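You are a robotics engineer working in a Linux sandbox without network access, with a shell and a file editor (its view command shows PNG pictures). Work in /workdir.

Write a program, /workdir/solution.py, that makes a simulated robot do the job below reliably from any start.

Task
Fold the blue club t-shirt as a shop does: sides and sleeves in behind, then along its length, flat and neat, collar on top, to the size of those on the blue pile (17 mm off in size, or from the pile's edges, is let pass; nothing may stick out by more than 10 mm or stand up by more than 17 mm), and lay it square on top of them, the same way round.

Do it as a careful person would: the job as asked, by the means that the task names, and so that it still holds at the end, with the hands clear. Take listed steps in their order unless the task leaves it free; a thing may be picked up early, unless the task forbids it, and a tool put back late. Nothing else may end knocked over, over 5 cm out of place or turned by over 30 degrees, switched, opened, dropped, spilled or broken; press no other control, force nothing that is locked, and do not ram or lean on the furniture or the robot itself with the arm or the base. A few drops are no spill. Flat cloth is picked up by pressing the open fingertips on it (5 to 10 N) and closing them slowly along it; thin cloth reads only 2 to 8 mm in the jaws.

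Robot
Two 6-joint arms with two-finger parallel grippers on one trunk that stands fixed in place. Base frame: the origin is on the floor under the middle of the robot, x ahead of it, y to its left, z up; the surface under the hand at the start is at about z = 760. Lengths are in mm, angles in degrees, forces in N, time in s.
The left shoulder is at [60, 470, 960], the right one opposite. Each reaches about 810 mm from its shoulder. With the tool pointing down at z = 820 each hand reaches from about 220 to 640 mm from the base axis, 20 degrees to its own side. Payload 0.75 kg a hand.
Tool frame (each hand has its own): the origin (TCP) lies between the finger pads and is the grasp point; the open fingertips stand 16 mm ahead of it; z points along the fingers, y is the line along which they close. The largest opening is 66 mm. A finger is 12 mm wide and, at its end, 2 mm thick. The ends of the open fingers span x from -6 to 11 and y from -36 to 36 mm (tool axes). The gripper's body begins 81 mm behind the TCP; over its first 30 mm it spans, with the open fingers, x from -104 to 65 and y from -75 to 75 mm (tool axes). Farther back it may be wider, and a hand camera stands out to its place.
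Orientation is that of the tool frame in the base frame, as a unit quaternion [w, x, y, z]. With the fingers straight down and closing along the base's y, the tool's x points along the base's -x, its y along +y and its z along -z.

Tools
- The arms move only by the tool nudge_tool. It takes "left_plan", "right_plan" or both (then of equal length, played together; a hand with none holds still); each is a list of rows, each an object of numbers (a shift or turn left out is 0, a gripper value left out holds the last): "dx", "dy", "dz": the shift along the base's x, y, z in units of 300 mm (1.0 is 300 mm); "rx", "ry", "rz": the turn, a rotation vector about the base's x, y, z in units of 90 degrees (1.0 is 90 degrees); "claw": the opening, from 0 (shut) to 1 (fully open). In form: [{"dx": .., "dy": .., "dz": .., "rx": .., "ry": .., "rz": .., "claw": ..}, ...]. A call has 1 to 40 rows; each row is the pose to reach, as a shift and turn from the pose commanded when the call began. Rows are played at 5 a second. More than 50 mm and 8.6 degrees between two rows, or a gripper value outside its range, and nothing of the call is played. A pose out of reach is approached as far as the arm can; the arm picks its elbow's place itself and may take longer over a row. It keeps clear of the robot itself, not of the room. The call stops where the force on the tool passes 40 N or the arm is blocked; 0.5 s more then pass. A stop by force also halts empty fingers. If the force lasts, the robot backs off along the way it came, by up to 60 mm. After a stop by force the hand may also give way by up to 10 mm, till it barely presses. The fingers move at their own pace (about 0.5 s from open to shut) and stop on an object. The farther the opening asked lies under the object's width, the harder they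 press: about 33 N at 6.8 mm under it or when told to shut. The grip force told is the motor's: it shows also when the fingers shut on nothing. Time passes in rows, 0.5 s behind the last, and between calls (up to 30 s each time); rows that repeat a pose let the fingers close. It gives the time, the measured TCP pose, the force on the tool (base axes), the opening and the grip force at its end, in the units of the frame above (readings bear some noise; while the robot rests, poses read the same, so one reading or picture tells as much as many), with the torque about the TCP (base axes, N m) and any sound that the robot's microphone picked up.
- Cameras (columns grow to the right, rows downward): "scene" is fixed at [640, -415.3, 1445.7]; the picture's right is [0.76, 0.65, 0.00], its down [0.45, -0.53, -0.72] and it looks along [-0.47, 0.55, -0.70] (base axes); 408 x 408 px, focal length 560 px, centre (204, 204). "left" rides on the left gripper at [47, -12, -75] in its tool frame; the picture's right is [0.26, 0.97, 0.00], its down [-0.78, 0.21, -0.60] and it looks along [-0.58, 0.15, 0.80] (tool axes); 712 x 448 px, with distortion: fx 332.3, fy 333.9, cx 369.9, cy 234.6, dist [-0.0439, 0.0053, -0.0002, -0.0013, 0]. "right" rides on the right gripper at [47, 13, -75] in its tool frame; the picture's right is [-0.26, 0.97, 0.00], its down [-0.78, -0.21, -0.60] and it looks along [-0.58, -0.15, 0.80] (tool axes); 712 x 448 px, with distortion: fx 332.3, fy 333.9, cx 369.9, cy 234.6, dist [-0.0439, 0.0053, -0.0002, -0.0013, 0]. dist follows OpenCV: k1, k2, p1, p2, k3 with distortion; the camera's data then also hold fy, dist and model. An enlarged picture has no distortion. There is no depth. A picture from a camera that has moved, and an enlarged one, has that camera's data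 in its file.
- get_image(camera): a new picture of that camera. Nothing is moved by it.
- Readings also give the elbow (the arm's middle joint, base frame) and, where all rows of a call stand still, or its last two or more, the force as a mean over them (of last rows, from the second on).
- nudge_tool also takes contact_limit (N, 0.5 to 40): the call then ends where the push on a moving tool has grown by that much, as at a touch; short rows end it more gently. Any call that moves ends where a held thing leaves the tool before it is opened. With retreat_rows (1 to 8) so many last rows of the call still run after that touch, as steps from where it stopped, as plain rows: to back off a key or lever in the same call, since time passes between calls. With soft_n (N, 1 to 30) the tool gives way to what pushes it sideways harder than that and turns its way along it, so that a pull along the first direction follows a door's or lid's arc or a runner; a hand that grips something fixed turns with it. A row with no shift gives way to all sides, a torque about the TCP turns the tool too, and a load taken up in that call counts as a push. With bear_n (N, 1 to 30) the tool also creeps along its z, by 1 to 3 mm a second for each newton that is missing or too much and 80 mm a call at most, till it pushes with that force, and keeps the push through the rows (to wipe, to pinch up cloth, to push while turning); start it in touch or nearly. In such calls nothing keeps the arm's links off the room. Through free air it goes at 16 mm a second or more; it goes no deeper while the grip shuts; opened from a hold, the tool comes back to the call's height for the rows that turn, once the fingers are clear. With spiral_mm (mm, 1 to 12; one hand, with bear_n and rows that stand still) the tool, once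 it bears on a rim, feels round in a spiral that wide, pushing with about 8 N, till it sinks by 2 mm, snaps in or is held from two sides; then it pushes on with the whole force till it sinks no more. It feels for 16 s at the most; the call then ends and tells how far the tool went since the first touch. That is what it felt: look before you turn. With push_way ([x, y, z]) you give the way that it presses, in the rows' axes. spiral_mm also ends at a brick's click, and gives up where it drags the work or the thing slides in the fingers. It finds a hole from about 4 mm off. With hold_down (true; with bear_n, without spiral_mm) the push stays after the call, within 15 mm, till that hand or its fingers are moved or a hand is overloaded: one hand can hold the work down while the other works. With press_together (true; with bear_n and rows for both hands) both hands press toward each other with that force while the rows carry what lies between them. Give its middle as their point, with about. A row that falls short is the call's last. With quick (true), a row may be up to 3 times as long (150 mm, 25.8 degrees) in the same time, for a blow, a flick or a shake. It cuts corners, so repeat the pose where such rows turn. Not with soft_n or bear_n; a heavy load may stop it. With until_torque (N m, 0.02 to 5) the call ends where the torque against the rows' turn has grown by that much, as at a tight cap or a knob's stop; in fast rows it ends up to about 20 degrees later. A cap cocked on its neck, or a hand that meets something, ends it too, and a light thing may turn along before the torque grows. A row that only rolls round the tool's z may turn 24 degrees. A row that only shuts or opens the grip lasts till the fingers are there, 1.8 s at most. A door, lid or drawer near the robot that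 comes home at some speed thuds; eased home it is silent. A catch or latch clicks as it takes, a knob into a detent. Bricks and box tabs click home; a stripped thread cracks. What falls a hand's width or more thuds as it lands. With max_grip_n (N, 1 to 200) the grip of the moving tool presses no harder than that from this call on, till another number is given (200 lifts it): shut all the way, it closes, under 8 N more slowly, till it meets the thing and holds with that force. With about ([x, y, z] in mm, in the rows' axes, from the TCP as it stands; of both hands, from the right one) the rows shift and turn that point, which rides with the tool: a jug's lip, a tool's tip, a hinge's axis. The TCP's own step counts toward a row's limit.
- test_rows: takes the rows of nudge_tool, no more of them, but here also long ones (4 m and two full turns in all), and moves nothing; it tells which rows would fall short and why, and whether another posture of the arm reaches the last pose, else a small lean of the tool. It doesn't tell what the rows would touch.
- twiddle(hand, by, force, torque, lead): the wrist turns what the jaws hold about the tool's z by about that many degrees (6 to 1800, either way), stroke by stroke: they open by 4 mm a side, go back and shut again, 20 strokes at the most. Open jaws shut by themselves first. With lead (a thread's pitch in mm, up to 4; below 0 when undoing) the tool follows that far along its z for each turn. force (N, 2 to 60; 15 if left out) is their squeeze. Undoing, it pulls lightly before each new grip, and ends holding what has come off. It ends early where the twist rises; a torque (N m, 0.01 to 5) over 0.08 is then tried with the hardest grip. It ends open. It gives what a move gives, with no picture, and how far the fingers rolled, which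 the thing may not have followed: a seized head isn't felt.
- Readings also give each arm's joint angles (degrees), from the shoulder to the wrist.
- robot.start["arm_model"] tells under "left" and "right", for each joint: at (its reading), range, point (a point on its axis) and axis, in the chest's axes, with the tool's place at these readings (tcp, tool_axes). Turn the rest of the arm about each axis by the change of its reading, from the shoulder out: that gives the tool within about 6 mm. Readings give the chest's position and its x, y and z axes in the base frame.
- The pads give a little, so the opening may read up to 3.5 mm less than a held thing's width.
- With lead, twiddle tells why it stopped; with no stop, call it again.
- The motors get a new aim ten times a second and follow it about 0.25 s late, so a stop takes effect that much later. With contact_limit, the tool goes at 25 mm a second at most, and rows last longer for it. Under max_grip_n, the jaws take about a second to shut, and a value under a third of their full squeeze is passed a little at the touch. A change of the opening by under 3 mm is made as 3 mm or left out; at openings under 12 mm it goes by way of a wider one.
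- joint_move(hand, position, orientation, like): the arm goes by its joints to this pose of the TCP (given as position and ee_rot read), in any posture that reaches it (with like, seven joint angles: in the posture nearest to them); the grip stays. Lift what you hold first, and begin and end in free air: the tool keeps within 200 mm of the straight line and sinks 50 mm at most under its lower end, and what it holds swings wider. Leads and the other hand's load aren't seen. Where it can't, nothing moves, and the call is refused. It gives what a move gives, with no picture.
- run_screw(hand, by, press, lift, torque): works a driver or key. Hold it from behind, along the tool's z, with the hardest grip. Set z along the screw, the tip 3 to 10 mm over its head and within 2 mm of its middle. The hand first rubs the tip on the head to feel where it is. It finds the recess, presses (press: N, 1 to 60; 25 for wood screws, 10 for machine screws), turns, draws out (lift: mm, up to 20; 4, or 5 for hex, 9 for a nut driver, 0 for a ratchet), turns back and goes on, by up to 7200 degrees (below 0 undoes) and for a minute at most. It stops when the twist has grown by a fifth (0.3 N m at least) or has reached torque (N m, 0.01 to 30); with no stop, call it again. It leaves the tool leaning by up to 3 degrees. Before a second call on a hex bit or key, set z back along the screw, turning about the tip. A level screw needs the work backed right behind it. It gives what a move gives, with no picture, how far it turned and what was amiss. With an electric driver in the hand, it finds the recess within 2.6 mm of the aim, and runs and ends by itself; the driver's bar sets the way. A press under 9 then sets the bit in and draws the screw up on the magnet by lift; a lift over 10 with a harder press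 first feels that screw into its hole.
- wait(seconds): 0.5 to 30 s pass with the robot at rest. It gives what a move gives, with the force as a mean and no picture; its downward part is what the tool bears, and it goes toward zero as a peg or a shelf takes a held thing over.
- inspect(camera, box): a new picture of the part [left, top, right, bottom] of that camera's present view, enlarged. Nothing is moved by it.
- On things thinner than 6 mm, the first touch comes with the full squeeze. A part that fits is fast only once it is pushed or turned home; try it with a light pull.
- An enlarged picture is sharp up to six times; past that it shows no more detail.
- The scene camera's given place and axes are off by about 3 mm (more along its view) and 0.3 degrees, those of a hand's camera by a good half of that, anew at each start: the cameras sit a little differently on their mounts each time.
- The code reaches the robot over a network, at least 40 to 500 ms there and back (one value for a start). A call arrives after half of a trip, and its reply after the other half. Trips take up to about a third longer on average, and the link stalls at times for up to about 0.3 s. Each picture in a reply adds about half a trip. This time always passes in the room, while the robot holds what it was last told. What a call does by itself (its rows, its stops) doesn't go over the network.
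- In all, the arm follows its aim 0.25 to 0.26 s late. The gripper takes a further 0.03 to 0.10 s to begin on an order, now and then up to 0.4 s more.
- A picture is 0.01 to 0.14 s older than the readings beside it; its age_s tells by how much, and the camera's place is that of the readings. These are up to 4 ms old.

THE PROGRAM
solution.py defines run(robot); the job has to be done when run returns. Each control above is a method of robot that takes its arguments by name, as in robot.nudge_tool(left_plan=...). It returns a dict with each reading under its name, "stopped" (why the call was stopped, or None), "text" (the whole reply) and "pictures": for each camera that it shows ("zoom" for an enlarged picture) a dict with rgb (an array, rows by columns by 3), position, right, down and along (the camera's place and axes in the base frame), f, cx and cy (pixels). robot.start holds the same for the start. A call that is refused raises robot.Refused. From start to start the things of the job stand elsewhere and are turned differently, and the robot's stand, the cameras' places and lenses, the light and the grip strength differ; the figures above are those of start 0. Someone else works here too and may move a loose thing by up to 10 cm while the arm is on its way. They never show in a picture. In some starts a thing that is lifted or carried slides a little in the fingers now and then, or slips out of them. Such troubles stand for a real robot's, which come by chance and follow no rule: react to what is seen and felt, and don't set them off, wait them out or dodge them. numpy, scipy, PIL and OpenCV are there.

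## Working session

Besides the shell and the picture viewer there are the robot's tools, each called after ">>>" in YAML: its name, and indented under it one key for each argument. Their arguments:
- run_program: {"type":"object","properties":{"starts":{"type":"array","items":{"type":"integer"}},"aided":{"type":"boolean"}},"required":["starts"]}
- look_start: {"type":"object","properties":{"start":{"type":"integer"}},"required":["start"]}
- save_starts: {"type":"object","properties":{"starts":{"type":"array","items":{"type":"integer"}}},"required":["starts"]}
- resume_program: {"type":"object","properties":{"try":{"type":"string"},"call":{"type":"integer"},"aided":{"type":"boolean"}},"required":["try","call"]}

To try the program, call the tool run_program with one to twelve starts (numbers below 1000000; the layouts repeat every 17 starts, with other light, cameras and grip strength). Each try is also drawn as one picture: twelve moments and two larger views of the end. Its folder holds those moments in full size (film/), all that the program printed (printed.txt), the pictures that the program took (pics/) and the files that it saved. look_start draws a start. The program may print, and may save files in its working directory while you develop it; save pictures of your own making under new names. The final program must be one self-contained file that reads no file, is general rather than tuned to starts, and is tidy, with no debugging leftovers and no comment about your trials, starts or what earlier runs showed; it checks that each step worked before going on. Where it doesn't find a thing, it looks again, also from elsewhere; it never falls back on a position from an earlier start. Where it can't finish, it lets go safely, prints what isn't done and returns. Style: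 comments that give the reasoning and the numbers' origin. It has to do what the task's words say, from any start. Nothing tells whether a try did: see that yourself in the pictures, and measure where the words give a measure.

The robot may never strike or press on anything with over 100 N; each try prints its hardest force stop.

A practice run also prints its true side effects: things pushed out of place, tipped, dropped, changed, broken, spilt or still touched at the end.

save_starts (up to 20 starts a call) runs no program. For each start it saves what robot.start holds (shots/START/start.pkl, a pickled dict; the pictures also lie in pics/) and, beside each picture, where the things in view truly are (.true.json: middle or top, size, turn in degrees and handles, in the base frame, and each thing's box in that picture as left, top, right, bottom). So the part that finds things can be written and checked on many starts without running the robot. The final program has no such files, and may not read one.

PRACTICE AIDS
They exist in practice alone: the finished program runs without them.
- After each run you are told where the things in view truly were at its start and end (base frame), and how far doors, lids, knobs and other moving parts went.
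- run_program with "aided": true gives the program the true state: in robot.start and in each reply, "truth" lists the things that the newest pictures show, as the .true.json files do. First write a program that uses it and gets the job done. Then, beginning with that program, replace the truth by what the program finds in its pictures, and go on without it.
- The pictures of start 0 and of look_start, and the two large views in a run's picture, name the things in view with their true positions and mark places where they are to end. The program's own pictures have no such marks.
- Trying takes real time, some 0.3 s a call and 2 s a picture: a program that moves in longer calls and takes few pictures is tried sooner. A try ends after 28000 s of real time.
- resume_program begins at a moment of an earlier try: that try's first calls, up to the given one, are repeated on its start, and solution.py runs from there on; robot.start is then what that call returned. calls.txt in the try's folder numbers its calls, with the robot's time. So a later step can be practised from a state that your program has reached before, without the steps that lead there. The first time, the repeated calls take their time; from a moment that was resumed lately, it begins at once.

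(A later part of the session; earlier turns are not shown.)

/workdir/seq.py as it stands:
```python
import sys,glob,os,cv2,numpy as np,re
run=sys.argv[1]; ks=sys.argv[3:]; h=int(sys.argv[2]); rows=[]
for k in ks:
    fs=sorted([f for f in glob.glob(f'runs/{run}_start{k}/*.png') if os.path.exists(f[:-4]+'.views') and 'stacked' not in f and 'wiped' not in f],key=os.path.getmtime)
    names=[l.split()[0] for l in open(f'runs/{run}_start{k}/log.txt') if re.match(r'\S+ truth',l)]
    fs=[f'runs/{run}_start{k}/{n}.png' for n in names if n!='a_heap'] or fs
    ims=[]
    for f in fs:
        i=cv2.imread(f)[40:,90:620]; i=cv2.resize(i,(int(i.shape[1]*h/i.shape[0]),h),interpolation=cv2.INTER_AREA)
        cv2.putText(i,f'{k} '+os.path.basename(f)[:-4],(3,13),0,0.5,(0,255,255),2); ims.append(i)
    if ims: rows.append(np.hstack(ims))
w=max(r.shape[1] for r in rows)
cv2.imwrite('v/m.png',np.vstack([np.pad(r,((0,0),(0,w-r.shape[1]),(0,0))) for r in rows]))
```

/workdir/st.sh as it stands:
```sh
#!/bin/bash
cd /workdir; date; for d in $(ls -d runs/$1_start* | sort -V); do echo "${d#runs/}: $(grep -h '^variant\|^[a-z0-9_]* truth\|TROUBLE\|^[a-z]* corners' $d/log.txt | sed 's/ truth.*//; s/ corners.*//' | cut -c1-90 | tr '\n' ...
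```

>>> run_program:
  starts: [0,1,2,3,5,7,8,9,12,13,15,16]
  aided: true

```text
start 0: the program ran to its end; ended at 355 s after 143 calls; force stops 0; side effects: none; picture: runs/030_start0/film.png
truly, at the start (base frame, mm): blue club t-shirt middle [469.0, 9.0, 782.0], its own corners (two of the hem, then the upper outer ends) [[516.0, 38.0, 763.0], [466.0, 3.0, 762.0], [429.0, 66.0, 761.0], [527.0, -99.0, 762.0]], the middle of its top edge [428.0, -32.0, 762.0], 22% lying open; folded club t-shirt middle [572.0, 216.0, 791.0], turned -89.0 degrees; folded club t-shirt middle [582.0, 219.0, 770.0], turned -92.0 degrees
truly, at the end (base frame, mm): blue club t-shirt middle [421.0, -180.0, 765.0], its own corners (two of the hem, then the upper outer ends) [[633.0, -18.0, 771.0], [630.0, -336.0, 762.0], [328.0, -420.0, 774.0], [315.0, 67.0, 778.0]], the middle of its top edge [401.0, -180.0, 766.0], 78% lying open; folded club t-shirt middle [572.0, 216.0, 791.0], turned -89.0 degrees

start 1: the program ran to its end; ended at 321 s after 131 calls; force stops 0; side effects: none; picture: runs/030_start1/film.png
truly, at the start (base frame, mm): blue club t-shirt middle [395.0, 77.0, 782.0], its own corners (two of the hem, then the upper outer ends) [[450.0, 80.0, 763.0], [389.0, 73.0, 762.0], [389.0, 147.0, 761.0], [392.0, -46.0, 761.0]], the middle of its top edge [340.0, 62.0, 762.0], 22% lying open; folded club t-shirt middle [445.0, 362.0, 791.0], turned -61.0 degrees; folded club t-shirt middle [451.0, 366.0, 770.0], turned -64.0 degrees
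truly, at the end (base frame, mm): blue club t-shirt middle [376.0, -170.0, 765.0], its own corners (two of the hem, then the upper outer ends) [[582.0, -323.0, 762.0], [581.0, -7.0, 767.0], [282.0, 75.0, 768.0], [271.0, -420.0, 769.0]], the middle of its top edge [362.0, -176.0, 766.0], 75% lying open; folded club t-shirt middle [445.0, 362.0, 791.0], turned -61.0 degrees

start 2: the program crashed; ended at 306 s after 132 calls; force stops 0; side effects: club pile was pushed out of place; club pile was pushed out of place; picture: runs/030_start2/film.png
truly, at the start (base frame, mm): blue club t-shirt middle [405.0, 153.0, 782.0], its own corners (two of the hem, then the upper outer ends) [[442.0, 194.0, 763.0], [404.0, 146.0, 762.0], [351.0, 196.0, 761.0], [492.0, 65.0, 762.0]], the middle of its top edge [377.0, 102.0, 762.0], 22% lying open; folded club t-shirt middle [506.0, 416.0, 791.0], turned -65.0 degrees; folded club t-shirt middle [513.0, 422.0, 770.0], turned -68.0 degrees; stringing awl middle [746.0, 617.0, 766.0], turned 70.0 degrees; string hook middle [753.0, 553.0, 765.0], turned 96.0 degrees
truly, at the end (base frame, mm): blue club t-shirt middle [366.0, -67.0, 773.0], its own corners (two of the hem, then the upper outer ends) [[387.0, -185.0, 762.0], [445.0, -192.0, 769.0], [305.0, -51.0, 784.0], [388.0, -106.0, 771.0]], the middle of its top edge [373.0, -164.0, 762.0], 28% lying open; folded club t-shirt middle [535.0, 254.0, 770.0], turned -109.0 degrees; folded club t-shirt middle [473.0, 182.0, 791.0], turned -126.0 degrees; string hook middle [753.0, 553.0, 765.0], turned 96.0 degrees; stringing awl middle [746.0, 617.0, 766.0], turned 70.0 degrees
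truly, parts that move: pliers handle turns from 0 (shut) to 32 (open) degrees: -0 at the start, -0 to -0 on the way, -0 at the end
Traceback (most recent call last):
  File "solution.py", line 1578, in run
    b.see_pile(); home=pose_of(b.pile); b.bring_within_reach(b.sight.points[:,1].max()); b.survey(18.0); snapshot(b,'ready')
                                        ~~~~~~~~~~~~~~~~~~~~^^^^^^^^^^^^^^^^^^^^^^^^^^^
  File "solution.py", line 1375, in bring_within_reach
    self.push(*self.next_push(miss, barred))
    ~~~~~~~~~^^^^^^^^^^^^^^^^^^^^^^^^^^^^^^^
  File "solution.py", line 1343, in push
    rig.go(*(behind(share, 0, 10) for share in np.linspace(0, 1 + 6 / length, 2 + int(length / 20))), step=11)
    ~~~~~~^^^^^^^^^^^^^^^^^^^^^^^^^^^^^^^^^^^^^^^^^^^^^^^^^^^^^^^^^^^^^^^^^^^^^^^^^^^^^^^^^^^^^^^^^^^^^^^^^^^^
  File "solution.py", line 636, in go
    self.play({hand: [row[hand] for row in rows + rows[-1:] * stay] for hand in last})
    ~~~~~~~~~^^^^^^^^^^^^^^^^^^^^^^^^^^^^^^^^^^^^^^^^^^^^^^^^^^^^^^^^^^^^^^^^^^^^^^^^^
  File "solution.py", line 595, in play
    raise Trouble("a move has failed: %s" % trouble)
<run_path>.Trouble: a move has failed: the left arm fell short

During handling of the above exception, another exception occurred:

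Traceback (most recent call last):
  File "solution.py", line 1582, in run
    print('TROUBLE',e); b.put_down(); b.survey(); snapshot(b,'trouble')
                        ~~~~~~~~~~^^
  File "solution.py", line 1024, in put_down
    self.let_go(both(40.0))
    ~~~~~~~~~~~^^^^^^^^^^^^
  File "solution.py", line 1010, in let_go
    self.rig.go({hand: self.rig.pose(hand).shifted(UP * 90) for hand in openings})
    ~~~~~~~~~~~^^^^^^^^^^^^^^^^^^^^^^^^^^^^^^^^^^^^^^^^^^^^^^^^^^^^^^^^^^^^^^^^^^^
  File "solution.py", line 636, in go
    self.play({hand: [row[hand] for row in rows + rows[-1:] * stay] for hand in last})
    ~~~~~~~~~^^^^^^^^^^^^^^^^^^^^^^^^^^^^^^^^^^^^^^^^^^^^^^^^^^^^^^^^^^^^^^^^^^^^^^^^^
  File "solution.py", line 595, in play
    raise Trouble("a move has failed: %s" % trouble)
<run_path>.Trouble: a move has failed: the left arm fell short

start 3: the program ran to its end; ended at 265 s after 124 calls; force stops 0; side effects: club pile was pushed out of place; picture: runs/030_start3/film.png
truly, at the start (base frame, mm): blue club t-shirt middle [435.0, 150.0, 782.0], its own corners (two of the hem, then the upper outer ends) [[485.0, 175.0, 763.0], [431.0, 145.0, 762.0], [401.0, 211.0, 761.0], [481.0, 36.0, 762.0]], the middle of its top edge [390.0, 114.0, 762.0], 22% lying open; folded club t-shirt middle [452.0, 416.0, 791.0], turned -92.0 degrees; folded club t-shirt middle [462.0, 417.0, 770.0], turned -94.0 degrees
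truly, at the end (base frame, mm): blue club t-shirt middle [386.0, -60.0, 775.0], its own corners (two of the hem, then the upper outer ends) [[415.0, -154.0, 772.0], [470.0, -155.0, 785.0], [348.0, -68.0, 788.0], [347.0, -111.0, 765.0]], the middle of its top edge [394.0, -162.0, 762.0], 27% lying open; folded club t-shirt middle [482.0, 132.0, 791.0], turned -91.0 degrees; folded club t-shirt middle [491.0, 149.0, 770.0], turned -96.0 degrees

start 5: the program ran to its end; ended at 308 s after 139 calls; force stops 0; side effects: none; picture: runs/030_start5/film.png
truly, at the start (base frame, mm): blue club t-shirt middle [409.0, 146.0, 782.0], its own corners (two of the hem, then the upper outer ends) [[457.0, 174.0, 763.0], [406.0, 140.0, 762.0], [371.0, 204.0, 761.0], [464.0, 36.0, 762.0]], the middle of its top edge [367.0, 107.0, 762.0], 22% lying open; folded club t-shirt middle [492.0, 453.0, 791.0], turned -86.0 degrees; folded club t-shirt middle [504.0, 459.0, 770.0], turned -89.0 degrees
truly, at the end (base frame, mm): blue club t-shirt middle [398.0, -73.0, 774.0], its own corners (two of the hem, then the upper outer ends) [[355.0, -153.0, 784.0], [450.0, -185.0, 773.0], [345.0, -98.0, 774.0], [400.0, -133.0, 766.0]], the middle of its top edge [411.0, -187.0, 762.0], 26% lying open

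start 7: the program ran to its end; ended at 353 s after 142 calls; force stops 0; side effects: none; picture: runs/030_start7/film.png
truly, at the start (base frame, mm): blue club t-shirt middle [445.0, -115.0, 782.0], its own corners (two of the hem, then the upper outer ends) [[493.0, -87.0, 763.0], [442.0, -121.0, 762.0], [407.0, -57.0, 761.0], [501.0, -225.0, 762.0]], the middle of its top edge [403.0, -154.0, 762.0], 22% lying open; folded club t-shirt middle [476.0, 192.0, 791.0], turned -103.0 degrees; folded club t-shirt middle [485.0, 191.0, 770.0], turned -106.0 degrees
truly, at the end (base frame, mm): blue club t-shirt middle [337.0, -193.0, 771.0], its own corners (two of the hem, then the upper outer ends) [[504.0, -150.0, 773.0], [261.0, 41.0, 762.0], [435.0, -37.0, 765.0], [297.0, -445.0, 773.0]], the middle of its top edge [406.0, -297.0, 766.0], 47% lying open; folded club t-shirt middle [476.0, 192.0, 791.0], turned -103.0 degrees; folded club t-shirt middle [485.0, 191.0, 770.0], turned -106.0 degrees

start 8: the program ran to its end; ended at 349 s after 131 calls; force stops 0; side effects: none; picture: runs/030_start8/film.png
truly, at the start (base frame, mm): blue club t-shirt middle [418.0, -125.0, 782.0], its own corners (two of the hem, then the upper outer ends) [[468.0, -101.0, 763.0], [414.0, -131.0, 762.0], [385.0, -63.0, 761.0], [464.0, -239.0, 762.0]], the middle of its top edge [373.0, -161.0, 762.0], 22% lying open; folded club t-shirt middle [517.0, 263.0, 791.0], turned -73.0 degrees; folded club t-shirt middle [527.0, 274.0, 770.0], turned -76.0 degrees
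truly, at the end (base frame, mm): blue club t-shirt middle [362.0, -178.0, 768.0], its own corners (two of the hem, then the upper outer ends) [[275.0, 85.0, 768.0], [468.0, -147.0, 774.0], [261.0, -419.0, 783.0], [553.0, -63.0, 769.0]], the middle of its top edge [448.0, -307.0, 762.0], 57% lying open; folded club t-shirt middle [517.0, 263.0, 791.0], turned -73.0 degrees

start 9: the program ran to its end; ended at 325 s after 135 calls; force stops 0; side effects: none; picture: runs/030_start9/film.png
truly, at the start (base frame, mm): blue club t-shirt middle [441.0, -71.0, 782.0], its own corners (two of the hem, then the upper outer ends) [[494.0, -59.0, 763.0], [435.0, -76.0, 762.0], [422.0, -4.0, 761.0], [459.0, -193.0, 762.0]], the middle of its top edge [388.0, -96.0, 762.0], 22% lying open; folded club t-shirt middle [474.0, 309.0, 791.0], turned -114.0 degrees; folded club t-shirt middle [483.0, 314.0, 770.0], turned -116.0 degrees
truly, at the end (base frame, mm): blue club t-shirt middle [421.0, -228.0, 766.0], its own corners (two of the hem, then the upper outer ends) [[375.0, 4.0, 777.0], [549.0, -6.0, 773.0], [635.0, -341.0, 763.0], [358.0, -362.0, 766.0]], the middle of its top edge [386.0, -415.0, 762.0], 72% lying open; folded club t-shirt middle [474.0, 309.0, 791.0], turned -114.0 degrees; folded club t-shirt middle [483.0, 314.0, 770.0], turned -116.0 degrees

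start 12: the program ran to its end; ended at 397 s after 162 calls; force stops 0; side effects: club pile was pushed out of place; picture: runs/030_start12/film.png
truly, at the start (base frame, mm): blue club t-shirt middle [456.0, -50.0, 782.0], its own corners (two of the hem, then the upper outer ends) [[507.0, -28.0, 763.0], [451.0, -55.0, 762.0], [425.0, 13.0, 761.0], [495.0, -166.0, 762.0]], the middle of its top edge [409.0, -83.0, 762.0], 22% lying open; folded club t-shirt middle [488.0, 257.0, 791.0], turned -72.0 degrees; folded club t-shirt middle [497.0, 267.0, 770.0], turned -74.0 degrees
truly, at the end (base frame, mm): blue club t-shirt middle [402.0, 94.0, 796.0], its own corners (two of the hem, then the upper outer ends) [[532.0, 220.0, 819.0], [577.0, 112.0, 834.0], [309.0, 61.0, 785.0], [353.0, 27.0, 765.0]], the middle of its top edge [330.0, -46.0, 762.0], 41% lying open; folded club t-shirt middle [434.0, 180.0, 791.0], turned -82.0 degrees; folded club t-shirt middle [446.0, 191.0, 770.0], turned -84.0 degrees
truly, parts that move: clipper lever turns from 0 (shut) to 16 (open) degrees: -0 at the start, -0 to -0 on the way, -0 at the end; pliers handle turns from 0 (shut) to 32 (open) degrees: -0 at the start, -0 to -0 on the way, -0 at the end

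start 13: the program ran to its end; ended at 344 s after 162 calls; force stops 0; side effects: club pile was pushed out of place; picture: runs/030_start13/film.png
truly, at the start (base frame, mm): blue club t-shirt middle [498.0, 87.0, 782.0], its own corners (two of the hem, then the upper outer ends) [[543.0, 119.0, 763.0], [495.0, 80.0, 762.0], [455.0, 141.0, 761.0], [563.0, -18.0, 762.0]], the middle of its top edge [460.0, 44.0, 762.0], 22% lying open; folded club t-shirt middle [594.0, 359.0, 791.0], turned -64.0 degrees; folded club t-shirt middle [601.0, 364.0, 770.0], turned -67.0 degrees
truly, at the end (base frame, mm): blue club t-shirt middle [609.0, 155.0, 806.0], its own corners (two of the hem, then the upper outer ends) [[647.0, 185.0, 779.0], [599.0, 91.0, 784.0], [613.0, 134.0, 799.0], [673.0, 141.0, 776.0]], the middle of its top edge [637.0, 85.0, 761.0], 19% lying open; folded club t-shirt middle [486.0, 174.0, 791.0], turned -106.0 degrees; folded club t-shirt middle [500.0, 172.0, 770.0], turned -108.0 degrees
truly, parts that move: clipper lever turns from 0 (shut) to 16 (open) degrees: -0 at the start, -0 to -0 on the way, -0 at the end

start 15: the program ran to its end; ended at 311 s after 122 calls; force stops 0; side effects: none; picture: runs/030_start15/film.png
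truly, at the start (base frame, mm): blue club t-shirt middle [538.0, -133.0, 782.0], its own corners (two of the hem, then the upper outer ends) [[593.0, -128.0, 763.0], [532.0, -137.0, 762.0], [529.0, -63.0, 761.0], [539.0, -256.0, 762.0]], the middle of its top edge [483.0, -150.0, 762.0], 22% lying open; folded club t-shirt middle [566.0, 253.0, 791.0], turned -95.0 degrees; folded club t-shirt middle [576.0, 251.0, 770.0], turned -98.0 degrees
truly, at the end (base frame, mm): blue club t-shirt middle [476.0, -222.0, 767.0], its own corners (two of the hem, then the upper outer ends) [[416.0, -2.0, 768.0], [600.0, 3.0, 762.0], [671.0, -304.0, 761.0], [422.0, -362.0, 772.0]], the middle of its top edge [449.0, -411.0, 762.0], 72% lying open; folded club t-shirt middle [566.0, 253.0, 791.0], turned -95.0 degrees; folded club t-shirt middle [576.0, 251.0, 770.0], turned -98.0 degrees

start 16: the program crashed; ended at 384 s after 145 calls; force stops 0; side effects: none; picture: runs/030_start16/film.png
truly, at the start (base frame, mm): blue club t-shirt middle [414.0, 24.0, 782.0], its own corners (two of the hem, then the upper outer ends) [[463.0, 50.0, 763.0], [410.0, 18.0, 762.0], [378.0, 84.0, 761.0], [464.0, -88.0, 762.0]], the middle of its top edge [370.0, -13.0, 762.0], 22% lying open; folded club t-shirt middle [532.0, 238.0, 791.0], turned -116.0 degrees; folded club t-shirt middle [541.0, 242.0, 770.0], turned -119.0 degrees
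truly, at the end (base frame, mm): blue club t-shirt middle [383.0, -73.0, 774.0], its own corners (two of the hem, then the upper outer ends) [[397.0, -192.0, 771.0], [483.0, -181.0, 779.0], [328.0, -53.0, 777.0], [354.0, -127.0, 766.0]], the middle of its top edge [390.0, -178.0, 762.0], 28% lying open; folded club t-shirt middle [532.0, 238.0, 791.0], turned -116.0 degrees; folded club t-shirt middle [541.0, 242.0, 770.0], turned -119.0 degrees
Traceback (most recent call last):
  File "solution.py", line 1578, in run
    b.see_pile(); home=pose_of(b.pile); b.bring_within_reach(b.sight.points[:,1].max()); b.survey(18.0); snapshot(b,'ready')
    ~~~~~~~~~~^^
  File "solution.py", line 1323, in see_pile
    raise Trouble("the pile is not in view")
<run_path>.Trouble: the pile is not in view

During handling of the above exception, another exception occurred:

Traceback (most recent call last):
  File "solution.py", line 1582, in run
    print('TROUBLE',e); b.put_down(); b.survey(); snapshot(b,'trouble')
                        ~~~~~~~~~~^^
  File "solution.py", line 1024, in put_down
    self.let_go(both(40.0))
    ~~~~~~~~~~~^^^^^^^^^^^^
  File "solution.py", line 1010, in let_go
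    self.rig.go({hand: self.rig.pose(hand).shifted(UP * 90) for hand in openings})
    ~~~~~~~~~~~^^^^^^^^^^^^^^^^^^^^^^^^^^^^^^^^^^^^^^^^^^^^^^^^^^^^^^^^^^^^^^^^^^^
  File "solution.py", line 636, in go
    self.play({hand: [row[hand] for row in rows + rows[-1:] * stay] for hand in last})
    ~~~~~~~~~^^^^^^^^^^^^^^^^^^^^^^^^^^^^^^^^^^^^^^^^^^^^^^^^^^^^^^^^^^^^^^^^^^^^^^^^^
  File "solution.py", line 595, in play
    raise Trouble("a move has failed: %s" % trouble)
<run_path>.Trouble: a move has failed: the right arm fell short
```

```bash
cd /workdir; ./st.sh 030; python3 seq.py 030 135 0 1 2 3 5 7 8 9 12 13 15 16
```

```text
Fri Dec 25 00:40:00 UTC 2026
030_start0: variant 64 45 52 46 b0_first b0_line b0_open b1_turn b2_first b2_line b2_open b3_line b3_open TROUBLE the shirt could not be spread out trouble 
030_start1: variant 52 25 34 44 b0_first b0_line b0_open b1_first b1_line b1_open b2_first b2_line b2_open TROUBLE the shirt could not be spread out trouble 
030_start2: variant 64 25 32 38 b0_first b0_line b0_open b1_turn strip packet TROUBLE a move has failed: the left arm fell short 
030_start3: variant 42 45 52 46 b0_first b0_line b0_open b1_turn strip packet TROUBLE the pile is not in view trouble 
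030_start5: variant 64 25 34 44 b0_first b0_line b0_open b1_turn b2_turn b3_turn strip packet TROUBLE the pile is not in view trouble 
030_start7: variant 52 25 32 38 b0_first b0_line b0_open b1_first b1_line b1_open b2_first b2_line b2_open TROUBLE the shirt could not be spread out trouble 
030_start8: variant 64 45 52 46 b0_first b0_line b0_open b1_first b1_line b1_open b2_first b2_line b2_open TROUBLE the shirt could not be spread out trouble 
030_start9: variant 42 25 34 44 b0_first b0_line b0_open b1_first b1_line b1_open b2_line b2_open b3_turn TROUBLE the shirt could not be spread out trouble 
030_start12: variant 64 25 32 38 b0_first b0_line b0_open b1_turn strip packet ready stacked wiped 
030_start13: variant 52 45 52 46 b0_first b0_line b0_open b1_turn strip packet ready stacked wiped 
030_start15: variant 64 25 34 44 b0_first b0_line b0_open b1_first b1_line b1_open b2_turn b3_turn TROUBLE the shirt could not be spread out trouble 
030_start16: variant 42 25 32 38 b0_first b0_line b0_open b1_first b1_line b1_open b2_turn strip packet TROUBLE the pile is not in view 
```

View /workdir/v/m.png

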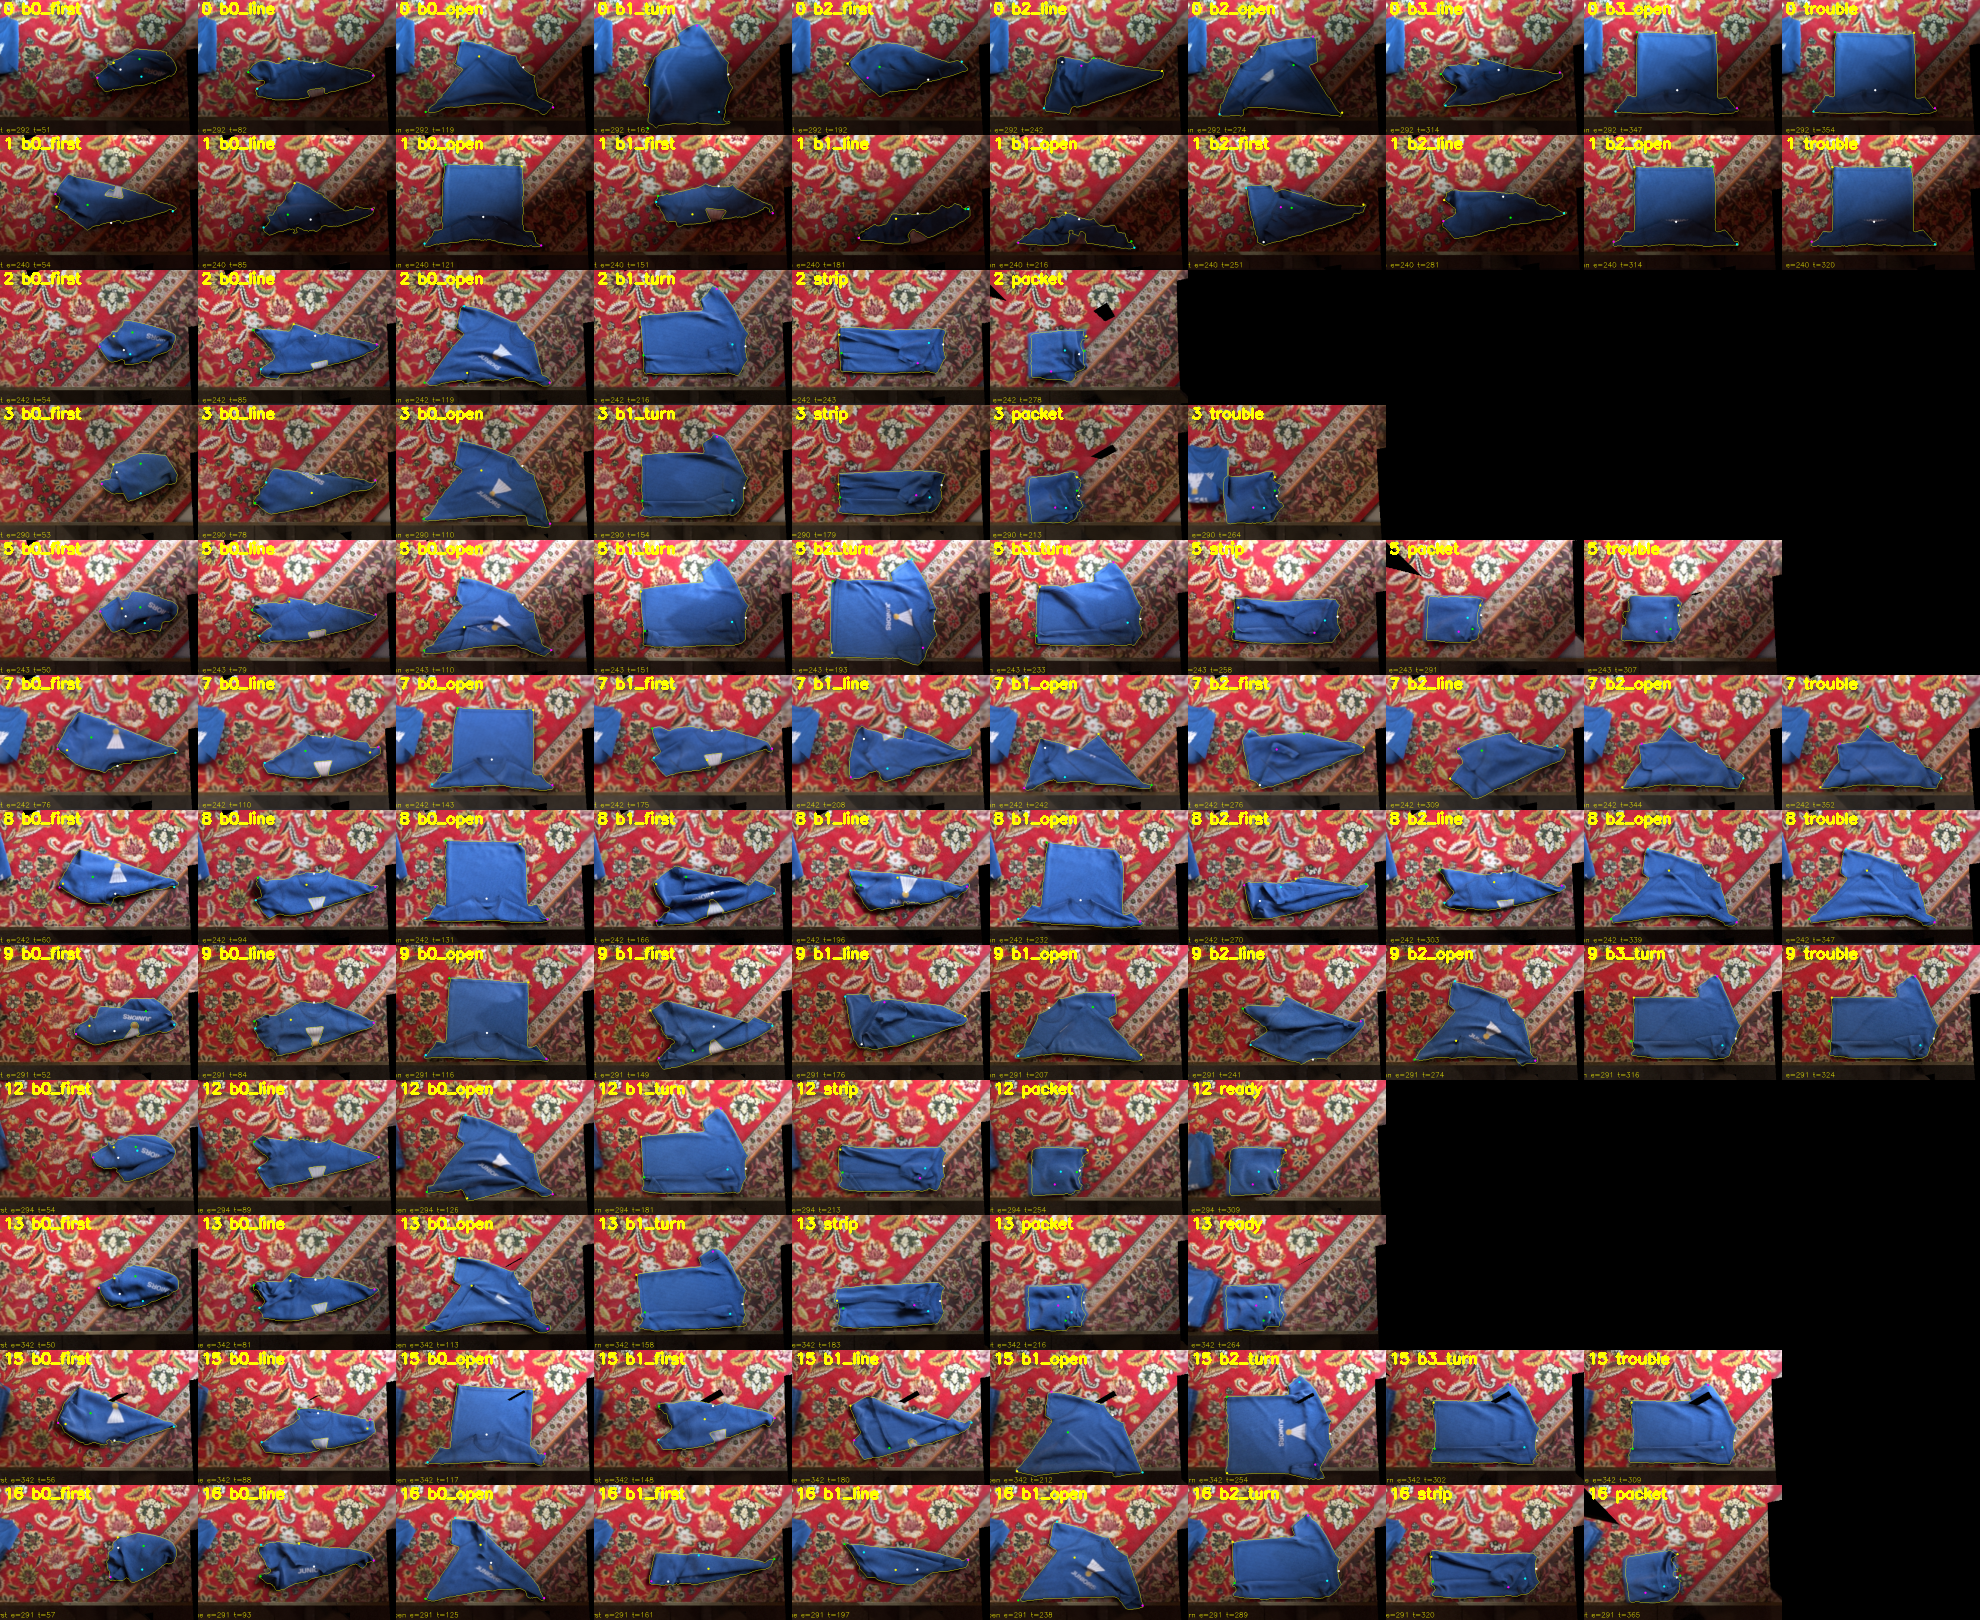

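```bash
cd /workdir && ls && wc -l src/* *.py && cat mk.sh
```

```text
exp.py
fake.py
lib0.py
mk.sh
mont.py
o0.py
off.py
old
old_c_arm.py
old_c_arm2.py
old_xlib.py
pics
probe.py
runs
seq.py
shots
solution.py
src
st.sh
start0
t1.py
t10.py
t11.py
t12.py
t13.py
t2.py
t3.py
t4.py
t5.py
t6.py
t7.py
t8.py
t9.py
t_lag.py
t_map.py
t_reach.py
t_survey.py
v
xlib.py
    62 src/a_head.py
   241 src/b_view.py
   366 src/c_arm.py
   243 src/d_sight.py
    67 src/dbg.py
   158 src/e_cloth.py
   218 src/f_fold.py
   141 src/g_pile.py
    20 exp.py
    34 fake.py
    45 lib0.py
    14 mont.py
    28 o0.py
    36 off.py
   204 old_c_arm.py
   275 old_c_arm2.py
   100 old_xlib.py
    28 probe.py
    13 seq.py
  1582 solution.py
    11 t1.py
    29 t10.py
    32 t11.py
     7 t12.py
     6 t13.py
    10 t2.py
     5 t3.py
    10 t4.py
     8 t5.py
    12 t6.py
    13 t7.py
     9 t8.py
    24 t9.py
    15 t_lag.py
    18 t_map.py
    16 t_reach.py
    37 t_survey.py
    66 xlib.py
  4203 total
#!/bin/bash
# builds the practice program: library + debugging aids + experiment
cd /workdir; cat src/[a-z]_*.py src/dbg.py xlib.py ${1:-exp.py} > solution.py; python3 -c "import ast;ast.parse(open('/workdir/solution.py').read())"; date
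```

```bash
cd /workdir && cat src/a_head.py src/b_view.py
```

```text
import numpy as np
import cv2
from scipy import ndimage
from scipy.optimize import least_squares
from scipy.spatial.transform import Rotation

HANDS = ("left", "right")
TABLE_Z = 760.0
UP = np.array([0.0, 0.0, 1.0])


def unit(v):
    v = np.asarray(v, float)
    return v / max(np.linalg.norm(v), 1e-9)


def norm(v):
    return float(np.linalg.norm(v))


def rot(vector):
    """Rotation matrix of a rotation vector in radians."""
    return cv2.Rodrigues(np.asarray(vector, float))[0]


def rotvec(matrix):
    return Rotation.from_matrix(matrix).as_rotvec()


def at(xy, height=0.0):
    """The point so far above the table."""
    return np.array([xy[0], xy[1], TABLE_Z + height])


def across(v):
    """A plane vector turned a quarter turn to the left."""
    return np.array([-v[1], v[0]])


def heading(degrees):
    return np.array([np.cos(np.radians(degrees)), np.sin(np.radians(degrees))])


def bearing(v):
    return float(np.degrees(np.arctan2(v[1], v[0])))


def wrap(degrees):
    return (degrees + 180.0) % 360.0 - 180.0


def disc(radius):
    return cv2.getStructuringElement(cv2.MORPH_ELLIPSE, (2 * radius + 1,) * 2)


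def grow(mask, radius):
    return cv2.dilate(mask.astype(np.uint8), disc(radius)) > 0


def shrink(mask, radius):
    return cv2.erode(mask.astype(np.uint8), disc(radius)) > 0


# ---------------------------------------------------------------- pictures

# Top views are drawn on one grid over the table: rows run along x, columns along y.
CELL = 1.5
GRID_ORIGIN = np.array([150.0, -810.0])
GRID_SHAPE = (520, 1000)

# Outlines of the fingers in the left camera, as tangents (right, down); the right
# camera is its mirror image. They are drawn a little wide, as the mounts vary.
OPEN_FINGERS = (
    [(-1.3, -0.27), (-0.30, -0.335), (-0.30, -0.21), (-0.90, 0.78), (-1.3, 0.78)],
    [(0.325, -0.175), (0.262, -0.07), (0.435, 0.78), (1.3, 0.78), (1.3, 0.30), (0.87, 0.13)],
)
SHUT_FINGERS = (
    [(0.01, -0.26), (-0.30, -0.13), (-0.52, -0.16), (-0.67, -0.07), (-0.79, 0.20), (-0.80, 0.38),
     (-1.1, 0.78), (1.0, 0.78), (0.91, 0.35), (0.82, 0.13), (0.46, 0.05)],
)


def to_cells(xy):
    """Table coordinates to (column, row) of the grid."""
    return ((np.asarray(xy, float)[..., :2] - GRID_ORIGIN) / CELL)[..., ::-1]


def from_cells(cells):
    return np.asarray(cells, float)[..., ::-1] * CELL + GRID_ORIGIN


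GRID_XY = from_cells(np.dstack(np.meshgrid(np.arange(GRID_SHAPE[1]),
                                           np.arange(GRID_SHAPE[0])))).astype(np.float32)


def blueness(rgb):
    """How much of a pixel's colour is blue over red, -1 to 1, whatever its brightness."""
    rgb = rgb.astype(np.float32)
    return (rgb[..., 2] - rgb[..., 0]) / (rgb[..., 2] + rgb[..., 0] + 16.0)


class View:
    """One picture with its camera; place and axes are corrected once it has been located."""

    def __init__(self, picture, camera, opening=None):
        self.camera = camera
        self.rgb = np.asarray(picture["rgb"])
        self.told_place = np.array(picture["position"], float)
        axes = np.array([picture["right"], picture["down"], picture["along"]], float).T
        self.told_axes = Rotation.from_matrix(axes).as_matrix()
        self.place, self.axes = self.told_place.copy(), self.told_axes.copy()
        self.focal = np.array([picture["f"], picture.get("fy", picture["f"])], float)
        self.centre = np.array([picture["cx"], picture["cy"]], float)
        self.dist = np.array(picture.get("dist", np.zeros(5)), float)
        self.located = False
        self.clear = np.ones(self.rgb.shape[:2], np.uint8)
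        if opening is not None:
            for outline in OPEN_FINGERS if opening > 60 else SHUT_FINGERS + OPEN_FINGERS * (opening > 12):
                outline = np.array(outline) * (1 if camera == "left" else -1, 1)
                cv2.fillPoly(self.clear, [np.int32(np.round(self.pixels(outline)))], 0)

    def pixels(self, tangents):
        x, y = tangents[..., 0], tangents[..., 1]
        k1, k2, p1, p2, k3 = self.dist.astype(x.dtype)
        r2 = np.minimum(x * x + y * y, 3.0)
        gain = 1 + r2 * (k1 + r2 * (k2 + r2 * k3))
        u = x * gain + 2 * p1 * x * y + p2 * (r2 + 2 * x * x)
        v = y * gain + 2 * p2 * x * y + p1 * (r2 + 2 * y * y)
        return np.stack([u, v], -1) * self.focal.astype(x.dtype) + self.centre.astype(x.dtype)

    def tangents(self, points):
        """Directions of base-frame points in the camera; points behind it land far outside."""
        points = np.asarray(points)
        local = (points - self.place.astype(points.dtype)) @ self.axes.astype(points.dtype)
        return np.where(local[..., 2:] > 5, local[..., :2] / np.maximum(local[..., 2:], 5), 3)

    def project(self, points):
        return self.pixels(self.tangents(points))

    def rays(self, pixels):
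        matrix = np.array([[self.focal[0], 0, self.centre[0]], [0, self.focal[1], self.centre[1]], [0, 0, 1]])
        flat = cv2.undistortPoints(np.asarray(pixels, float).reshape(-1, 1, 2), matrix, self.dist)[:, 0]
        return np.c_[flat, np.ones(len(flat))] @ self.axes.T

    def on_plane(self, pixels, height=0.0):
        rays = self.rays(pixels)
        return (self.place + rays * ((TABLE_Z + height - self.place[2]) / rays[:, 2:]))[:, :2]

    def from_above(self, height=0.0):
        """The picture redrawn on the grid: colours, what is seen, and mm per pixel there."""
        points = np.dstack([GRID_XY, np.full(GRID_SHAPE, TABLE_Z + height, np.float32)])
        uv = np.ascontiguousarray(self.project(points), np.float32)
        colours = cv2.remap(self.rgb, uv, None, cv2.INTER_LINEAR)
        seen = cv2.remap(self.clear * 255, uv, None, cv2.INTER_LINEAR) > 250
        offset = points - self.place.astype(np.float32)
        reach = np.linalg.norm(offset, axis=2)
        depth = np.maximum(offset @ self.axes[:, 2].astype(np.float32), 1)
        coarse = np.sqrt(depth ** 3 / max(self.place[2] - TABLE_Z - height, 1)) / self.focal[0]
        return colours, seen & (reach < 4 * (self.place[2] - TABLE_Z)), coarse.astype(np.float32)

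    def pattern(self):
        """The table cover's pattern from above, free of the lighting, and where it shows."""
        colours, seen, coarse = self.from_above()
        smooth = cv2.GaussianBlur(colours, (0, 0), 1.0)
        blue = shrink(blueness(smooth) > 0.15, 3)
        lit = cv2.blur(smooth.max(2), (9, 9)) > 14
        seen = shrink(seen & lit & ~grow(blue, 7), 1) & (coarse < 4.5)
        weight = seen.astype(np.float32)
        green = np.log(smooth[..., 1].astype(np.float32) + 12)
        mean = cv2.GaussianBlur(green * weight, (0, 0), 6) / (cv2.GaussianBlur(weight, (0, 0), 6) + 1e-6)
        return (green - mean) * weight, seen, coarse


def match_patches(pattern, seen, reference, known, search, half=14, most=110):
    """Pairs of table points that show the same piece of pattern in two top views."""
    size = (2 * half + 1,) * 2
    whole = cv2.blur(seen.astype(np.float32), size) > 0.97
    whole &= cv2.blur(pattern * pattern, size) > 0.08 ** 2
    whole &= cv2.blur(known.astype(np.float32), size) > 0.8
    margin = half + search
    whole[:margin] = whole[-margin - 1:] = whole[:, :margin] = whole[:, -margin - 1:] = False
    stride = max(6, int(np.sqrt(whole.sum() / most)))
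    pairs = []
    for row, col in np.argwhere(whole[::stride, ::stride]) * stride:
        patch = pattern[row - half:row + half + 1, col - half:col + half + 1]
        area = reference[row - margin:row + margin + 1, col - margin:col + margin + 1]
        score = cv2.matchTemplate(area, patch, cv2.TM_CCOEFF_NORMED)
        _, best, _, (u, v) = cv2.minMaxLoc(score)
        if best < 0.55 or not (0 < u < 2 * search and 0 < v < 2 * search):
            continue
        du = (score[v, u + 1] - score[v, u - 1]) / (2 * (2 * best - score[v, u + 1] - score[v, u - 1]) + 1e-9)
        dv = (score[v + 1, u] - score[v - 1, u]) / (2 * (2 * best - score[v + 1, u] - score[v - 1, u]) + 1e-9)
        pairs.append([(col, row), (col + u + du - search, row + v + dv - search)])
    return from_cells(np.array(pairs, float).reshape(-1, 2, 2))


def consistent(pairs, tolerance):
    """The pairs that one mapping between two views of a plane explains."""
    if len(pairs) < 8:
        return pairs[:0]
    _, good = cv2.findHomography(pairs[:, 0], pairs[:, 1], cv2.RANSAC, tolerance)
    good = np.zeros(len(pairs), bool) if good is None else good[:, 0] > 0
    return pairs[good] if good.sum() >= max(8, 0.3 * len(pairs)) else pairs[:0]


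def local_rays(view, xy):
    return (np.c_[xy, np.full(len(xy), TABLE_Z)] - view.place) @ view.axes


def hit_table(place, axes, rays):
    rays = rays @ axes.T
    return place[:2] + rays[:, :2] * ((TABLE_Z - place[2]) / rays[:, 2:])


class TableMap:
    """The pattern of the table cover as a map, on which every later picture is located.

    The arms' readings are degrees off, which is centimetres on the table; the
    pattern gives a camera's place to about a millimetre.
    """

    def __init__(self, views):
        for search, tolerance in ((40, 5.0), (10, 2.5), (4, 1.5)):
            links = self.adjust(views, search, tolerance)
        self.sum = np.zeros(GRID_SHAPE, np.float32)
        self.weight = np.zeros(GRID_SHAPE, np.float32)
        for view, count in zip(views, links):
            view.located = count >= 25
            if view.located:
                self.add(view)

    @staticmethod
    def adjust(views, search, tolerance):
        """Move all cameras till their pictures agree; the told poses are weak anchors."""
        tops = [view.pattern() for view in views]
        ties, links = [], np.zeros(len(views), int)
        for i in range(len(views)):
            for j in range(i):
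                pairs = consistent(match_patches(*tops[i][:2], *tops[j][:2], search, most=50), tolerance)
                if len(pairs):
                    ties.append((i, j, local_rays(views[i], pairs[:, 0]), local_rays(views[j], pairs[:, 1])))
                    links[[i, j]] += len(pairs)
        # Errors of the told poses as the robot's description gives them (mm, radians).
        slack = np.array([[3] * 3 + [0.005] * 3 if v.camera == "scene" else [7] * 3 + [0.07] * 3 for v in views])

        now = np.array([np.r_[v.place - v.told_place, rotvec(v.axes @ v.told_axes.T)] for v in views])

        def poses(x):
            moves = now + x.reshape(-1, 6) * slack
            return [(v.told_place + d[:3], rot(d[3:]) @ v.told_axes) for v, d in zip(views, moves)]

        def misfit(x):
            cameras = poses(x)
            gaps = [(hit_table(*cameras[i], a) - hit_table(*cameras[j], b)).ravel() for i, j, a, b in ties]
            return np.concatenate([gap / np.sqrt(1 + np.abs(gap)) for gap in gaps] + [x + (now / slack).ravel()])

        for view, pose in zip(views, poses(least_squares(misfit, np.zeros(now.size), max_nfev=15).x)):
            view.place, view.axes = pose
        return links

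    def add(self, view, only_new=False):
        pattern, seen, coarse = view.pattern()
        weight = seen / np.maximum(coarse, 1.0) ** 4
        if only_new:
            weight[self.weight > 0] *= 0.05
        self.sum += pattern * weight
        self.weight += weight

    def locate(self, view, search=30):
        """Correct a view's pose by the map; it keeps its predicted pose if too little pattern shows."""
        reference = self.sum / (self.weight + 1e-9)
        place, axes = view.place, view.axes
        slack = np.array([6.0] * 3 + [0.03] * 3)
        for reach, tolerance in ((search, 4.0), (5, 1.5)):
            pattern, seen, _ = view.pattern()
            pairs = consistent(match_patches(pattern, seen, reference, self.weight > 0, reach), tolerance)
            if len(pairs) < 12:
                view.place, view.axes = place, axes
                return False
            rays = local_rays(view, pairs[:, 0])

            def misfit(x):
                d = x * slack
                return np.r_[(hit_table(place + d[:3], rot(d[3:]) @ axes, rays) - pairs[:, 1]).ravel(), x]

            fit = least_squares(misfit, np.zeros(6))
            view.place, view.axes = place + (fit.x * slack)[:3], rot((fit.x * slack)[3:]) @ axes
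        view.located = True
        return True


def top_view(views, height=0.0):
    """One picture from above, each spot taken from the views that show it best."""
    total = np.zeros(GRID_SHAPE + (3,), np.float32)
    weights = np.zeros(GRID_SHAPE, np.float32)
    for view in views:
        colours, seen, coarse = view.from_above(height)
        inward = np.minimum(cv2.distanceTransform(seen.astype(np.uint8), cv2.DIST_L2, 3) / 15, 1)
        weight = inward ** 2 / np.maximum(coarse, 0.7) ** 6
        total += colours * weight[..., None]
        weights += weight
    return (total / (weights[..., None] + 1e-12)).astype(np.uint8), weights > 0
```

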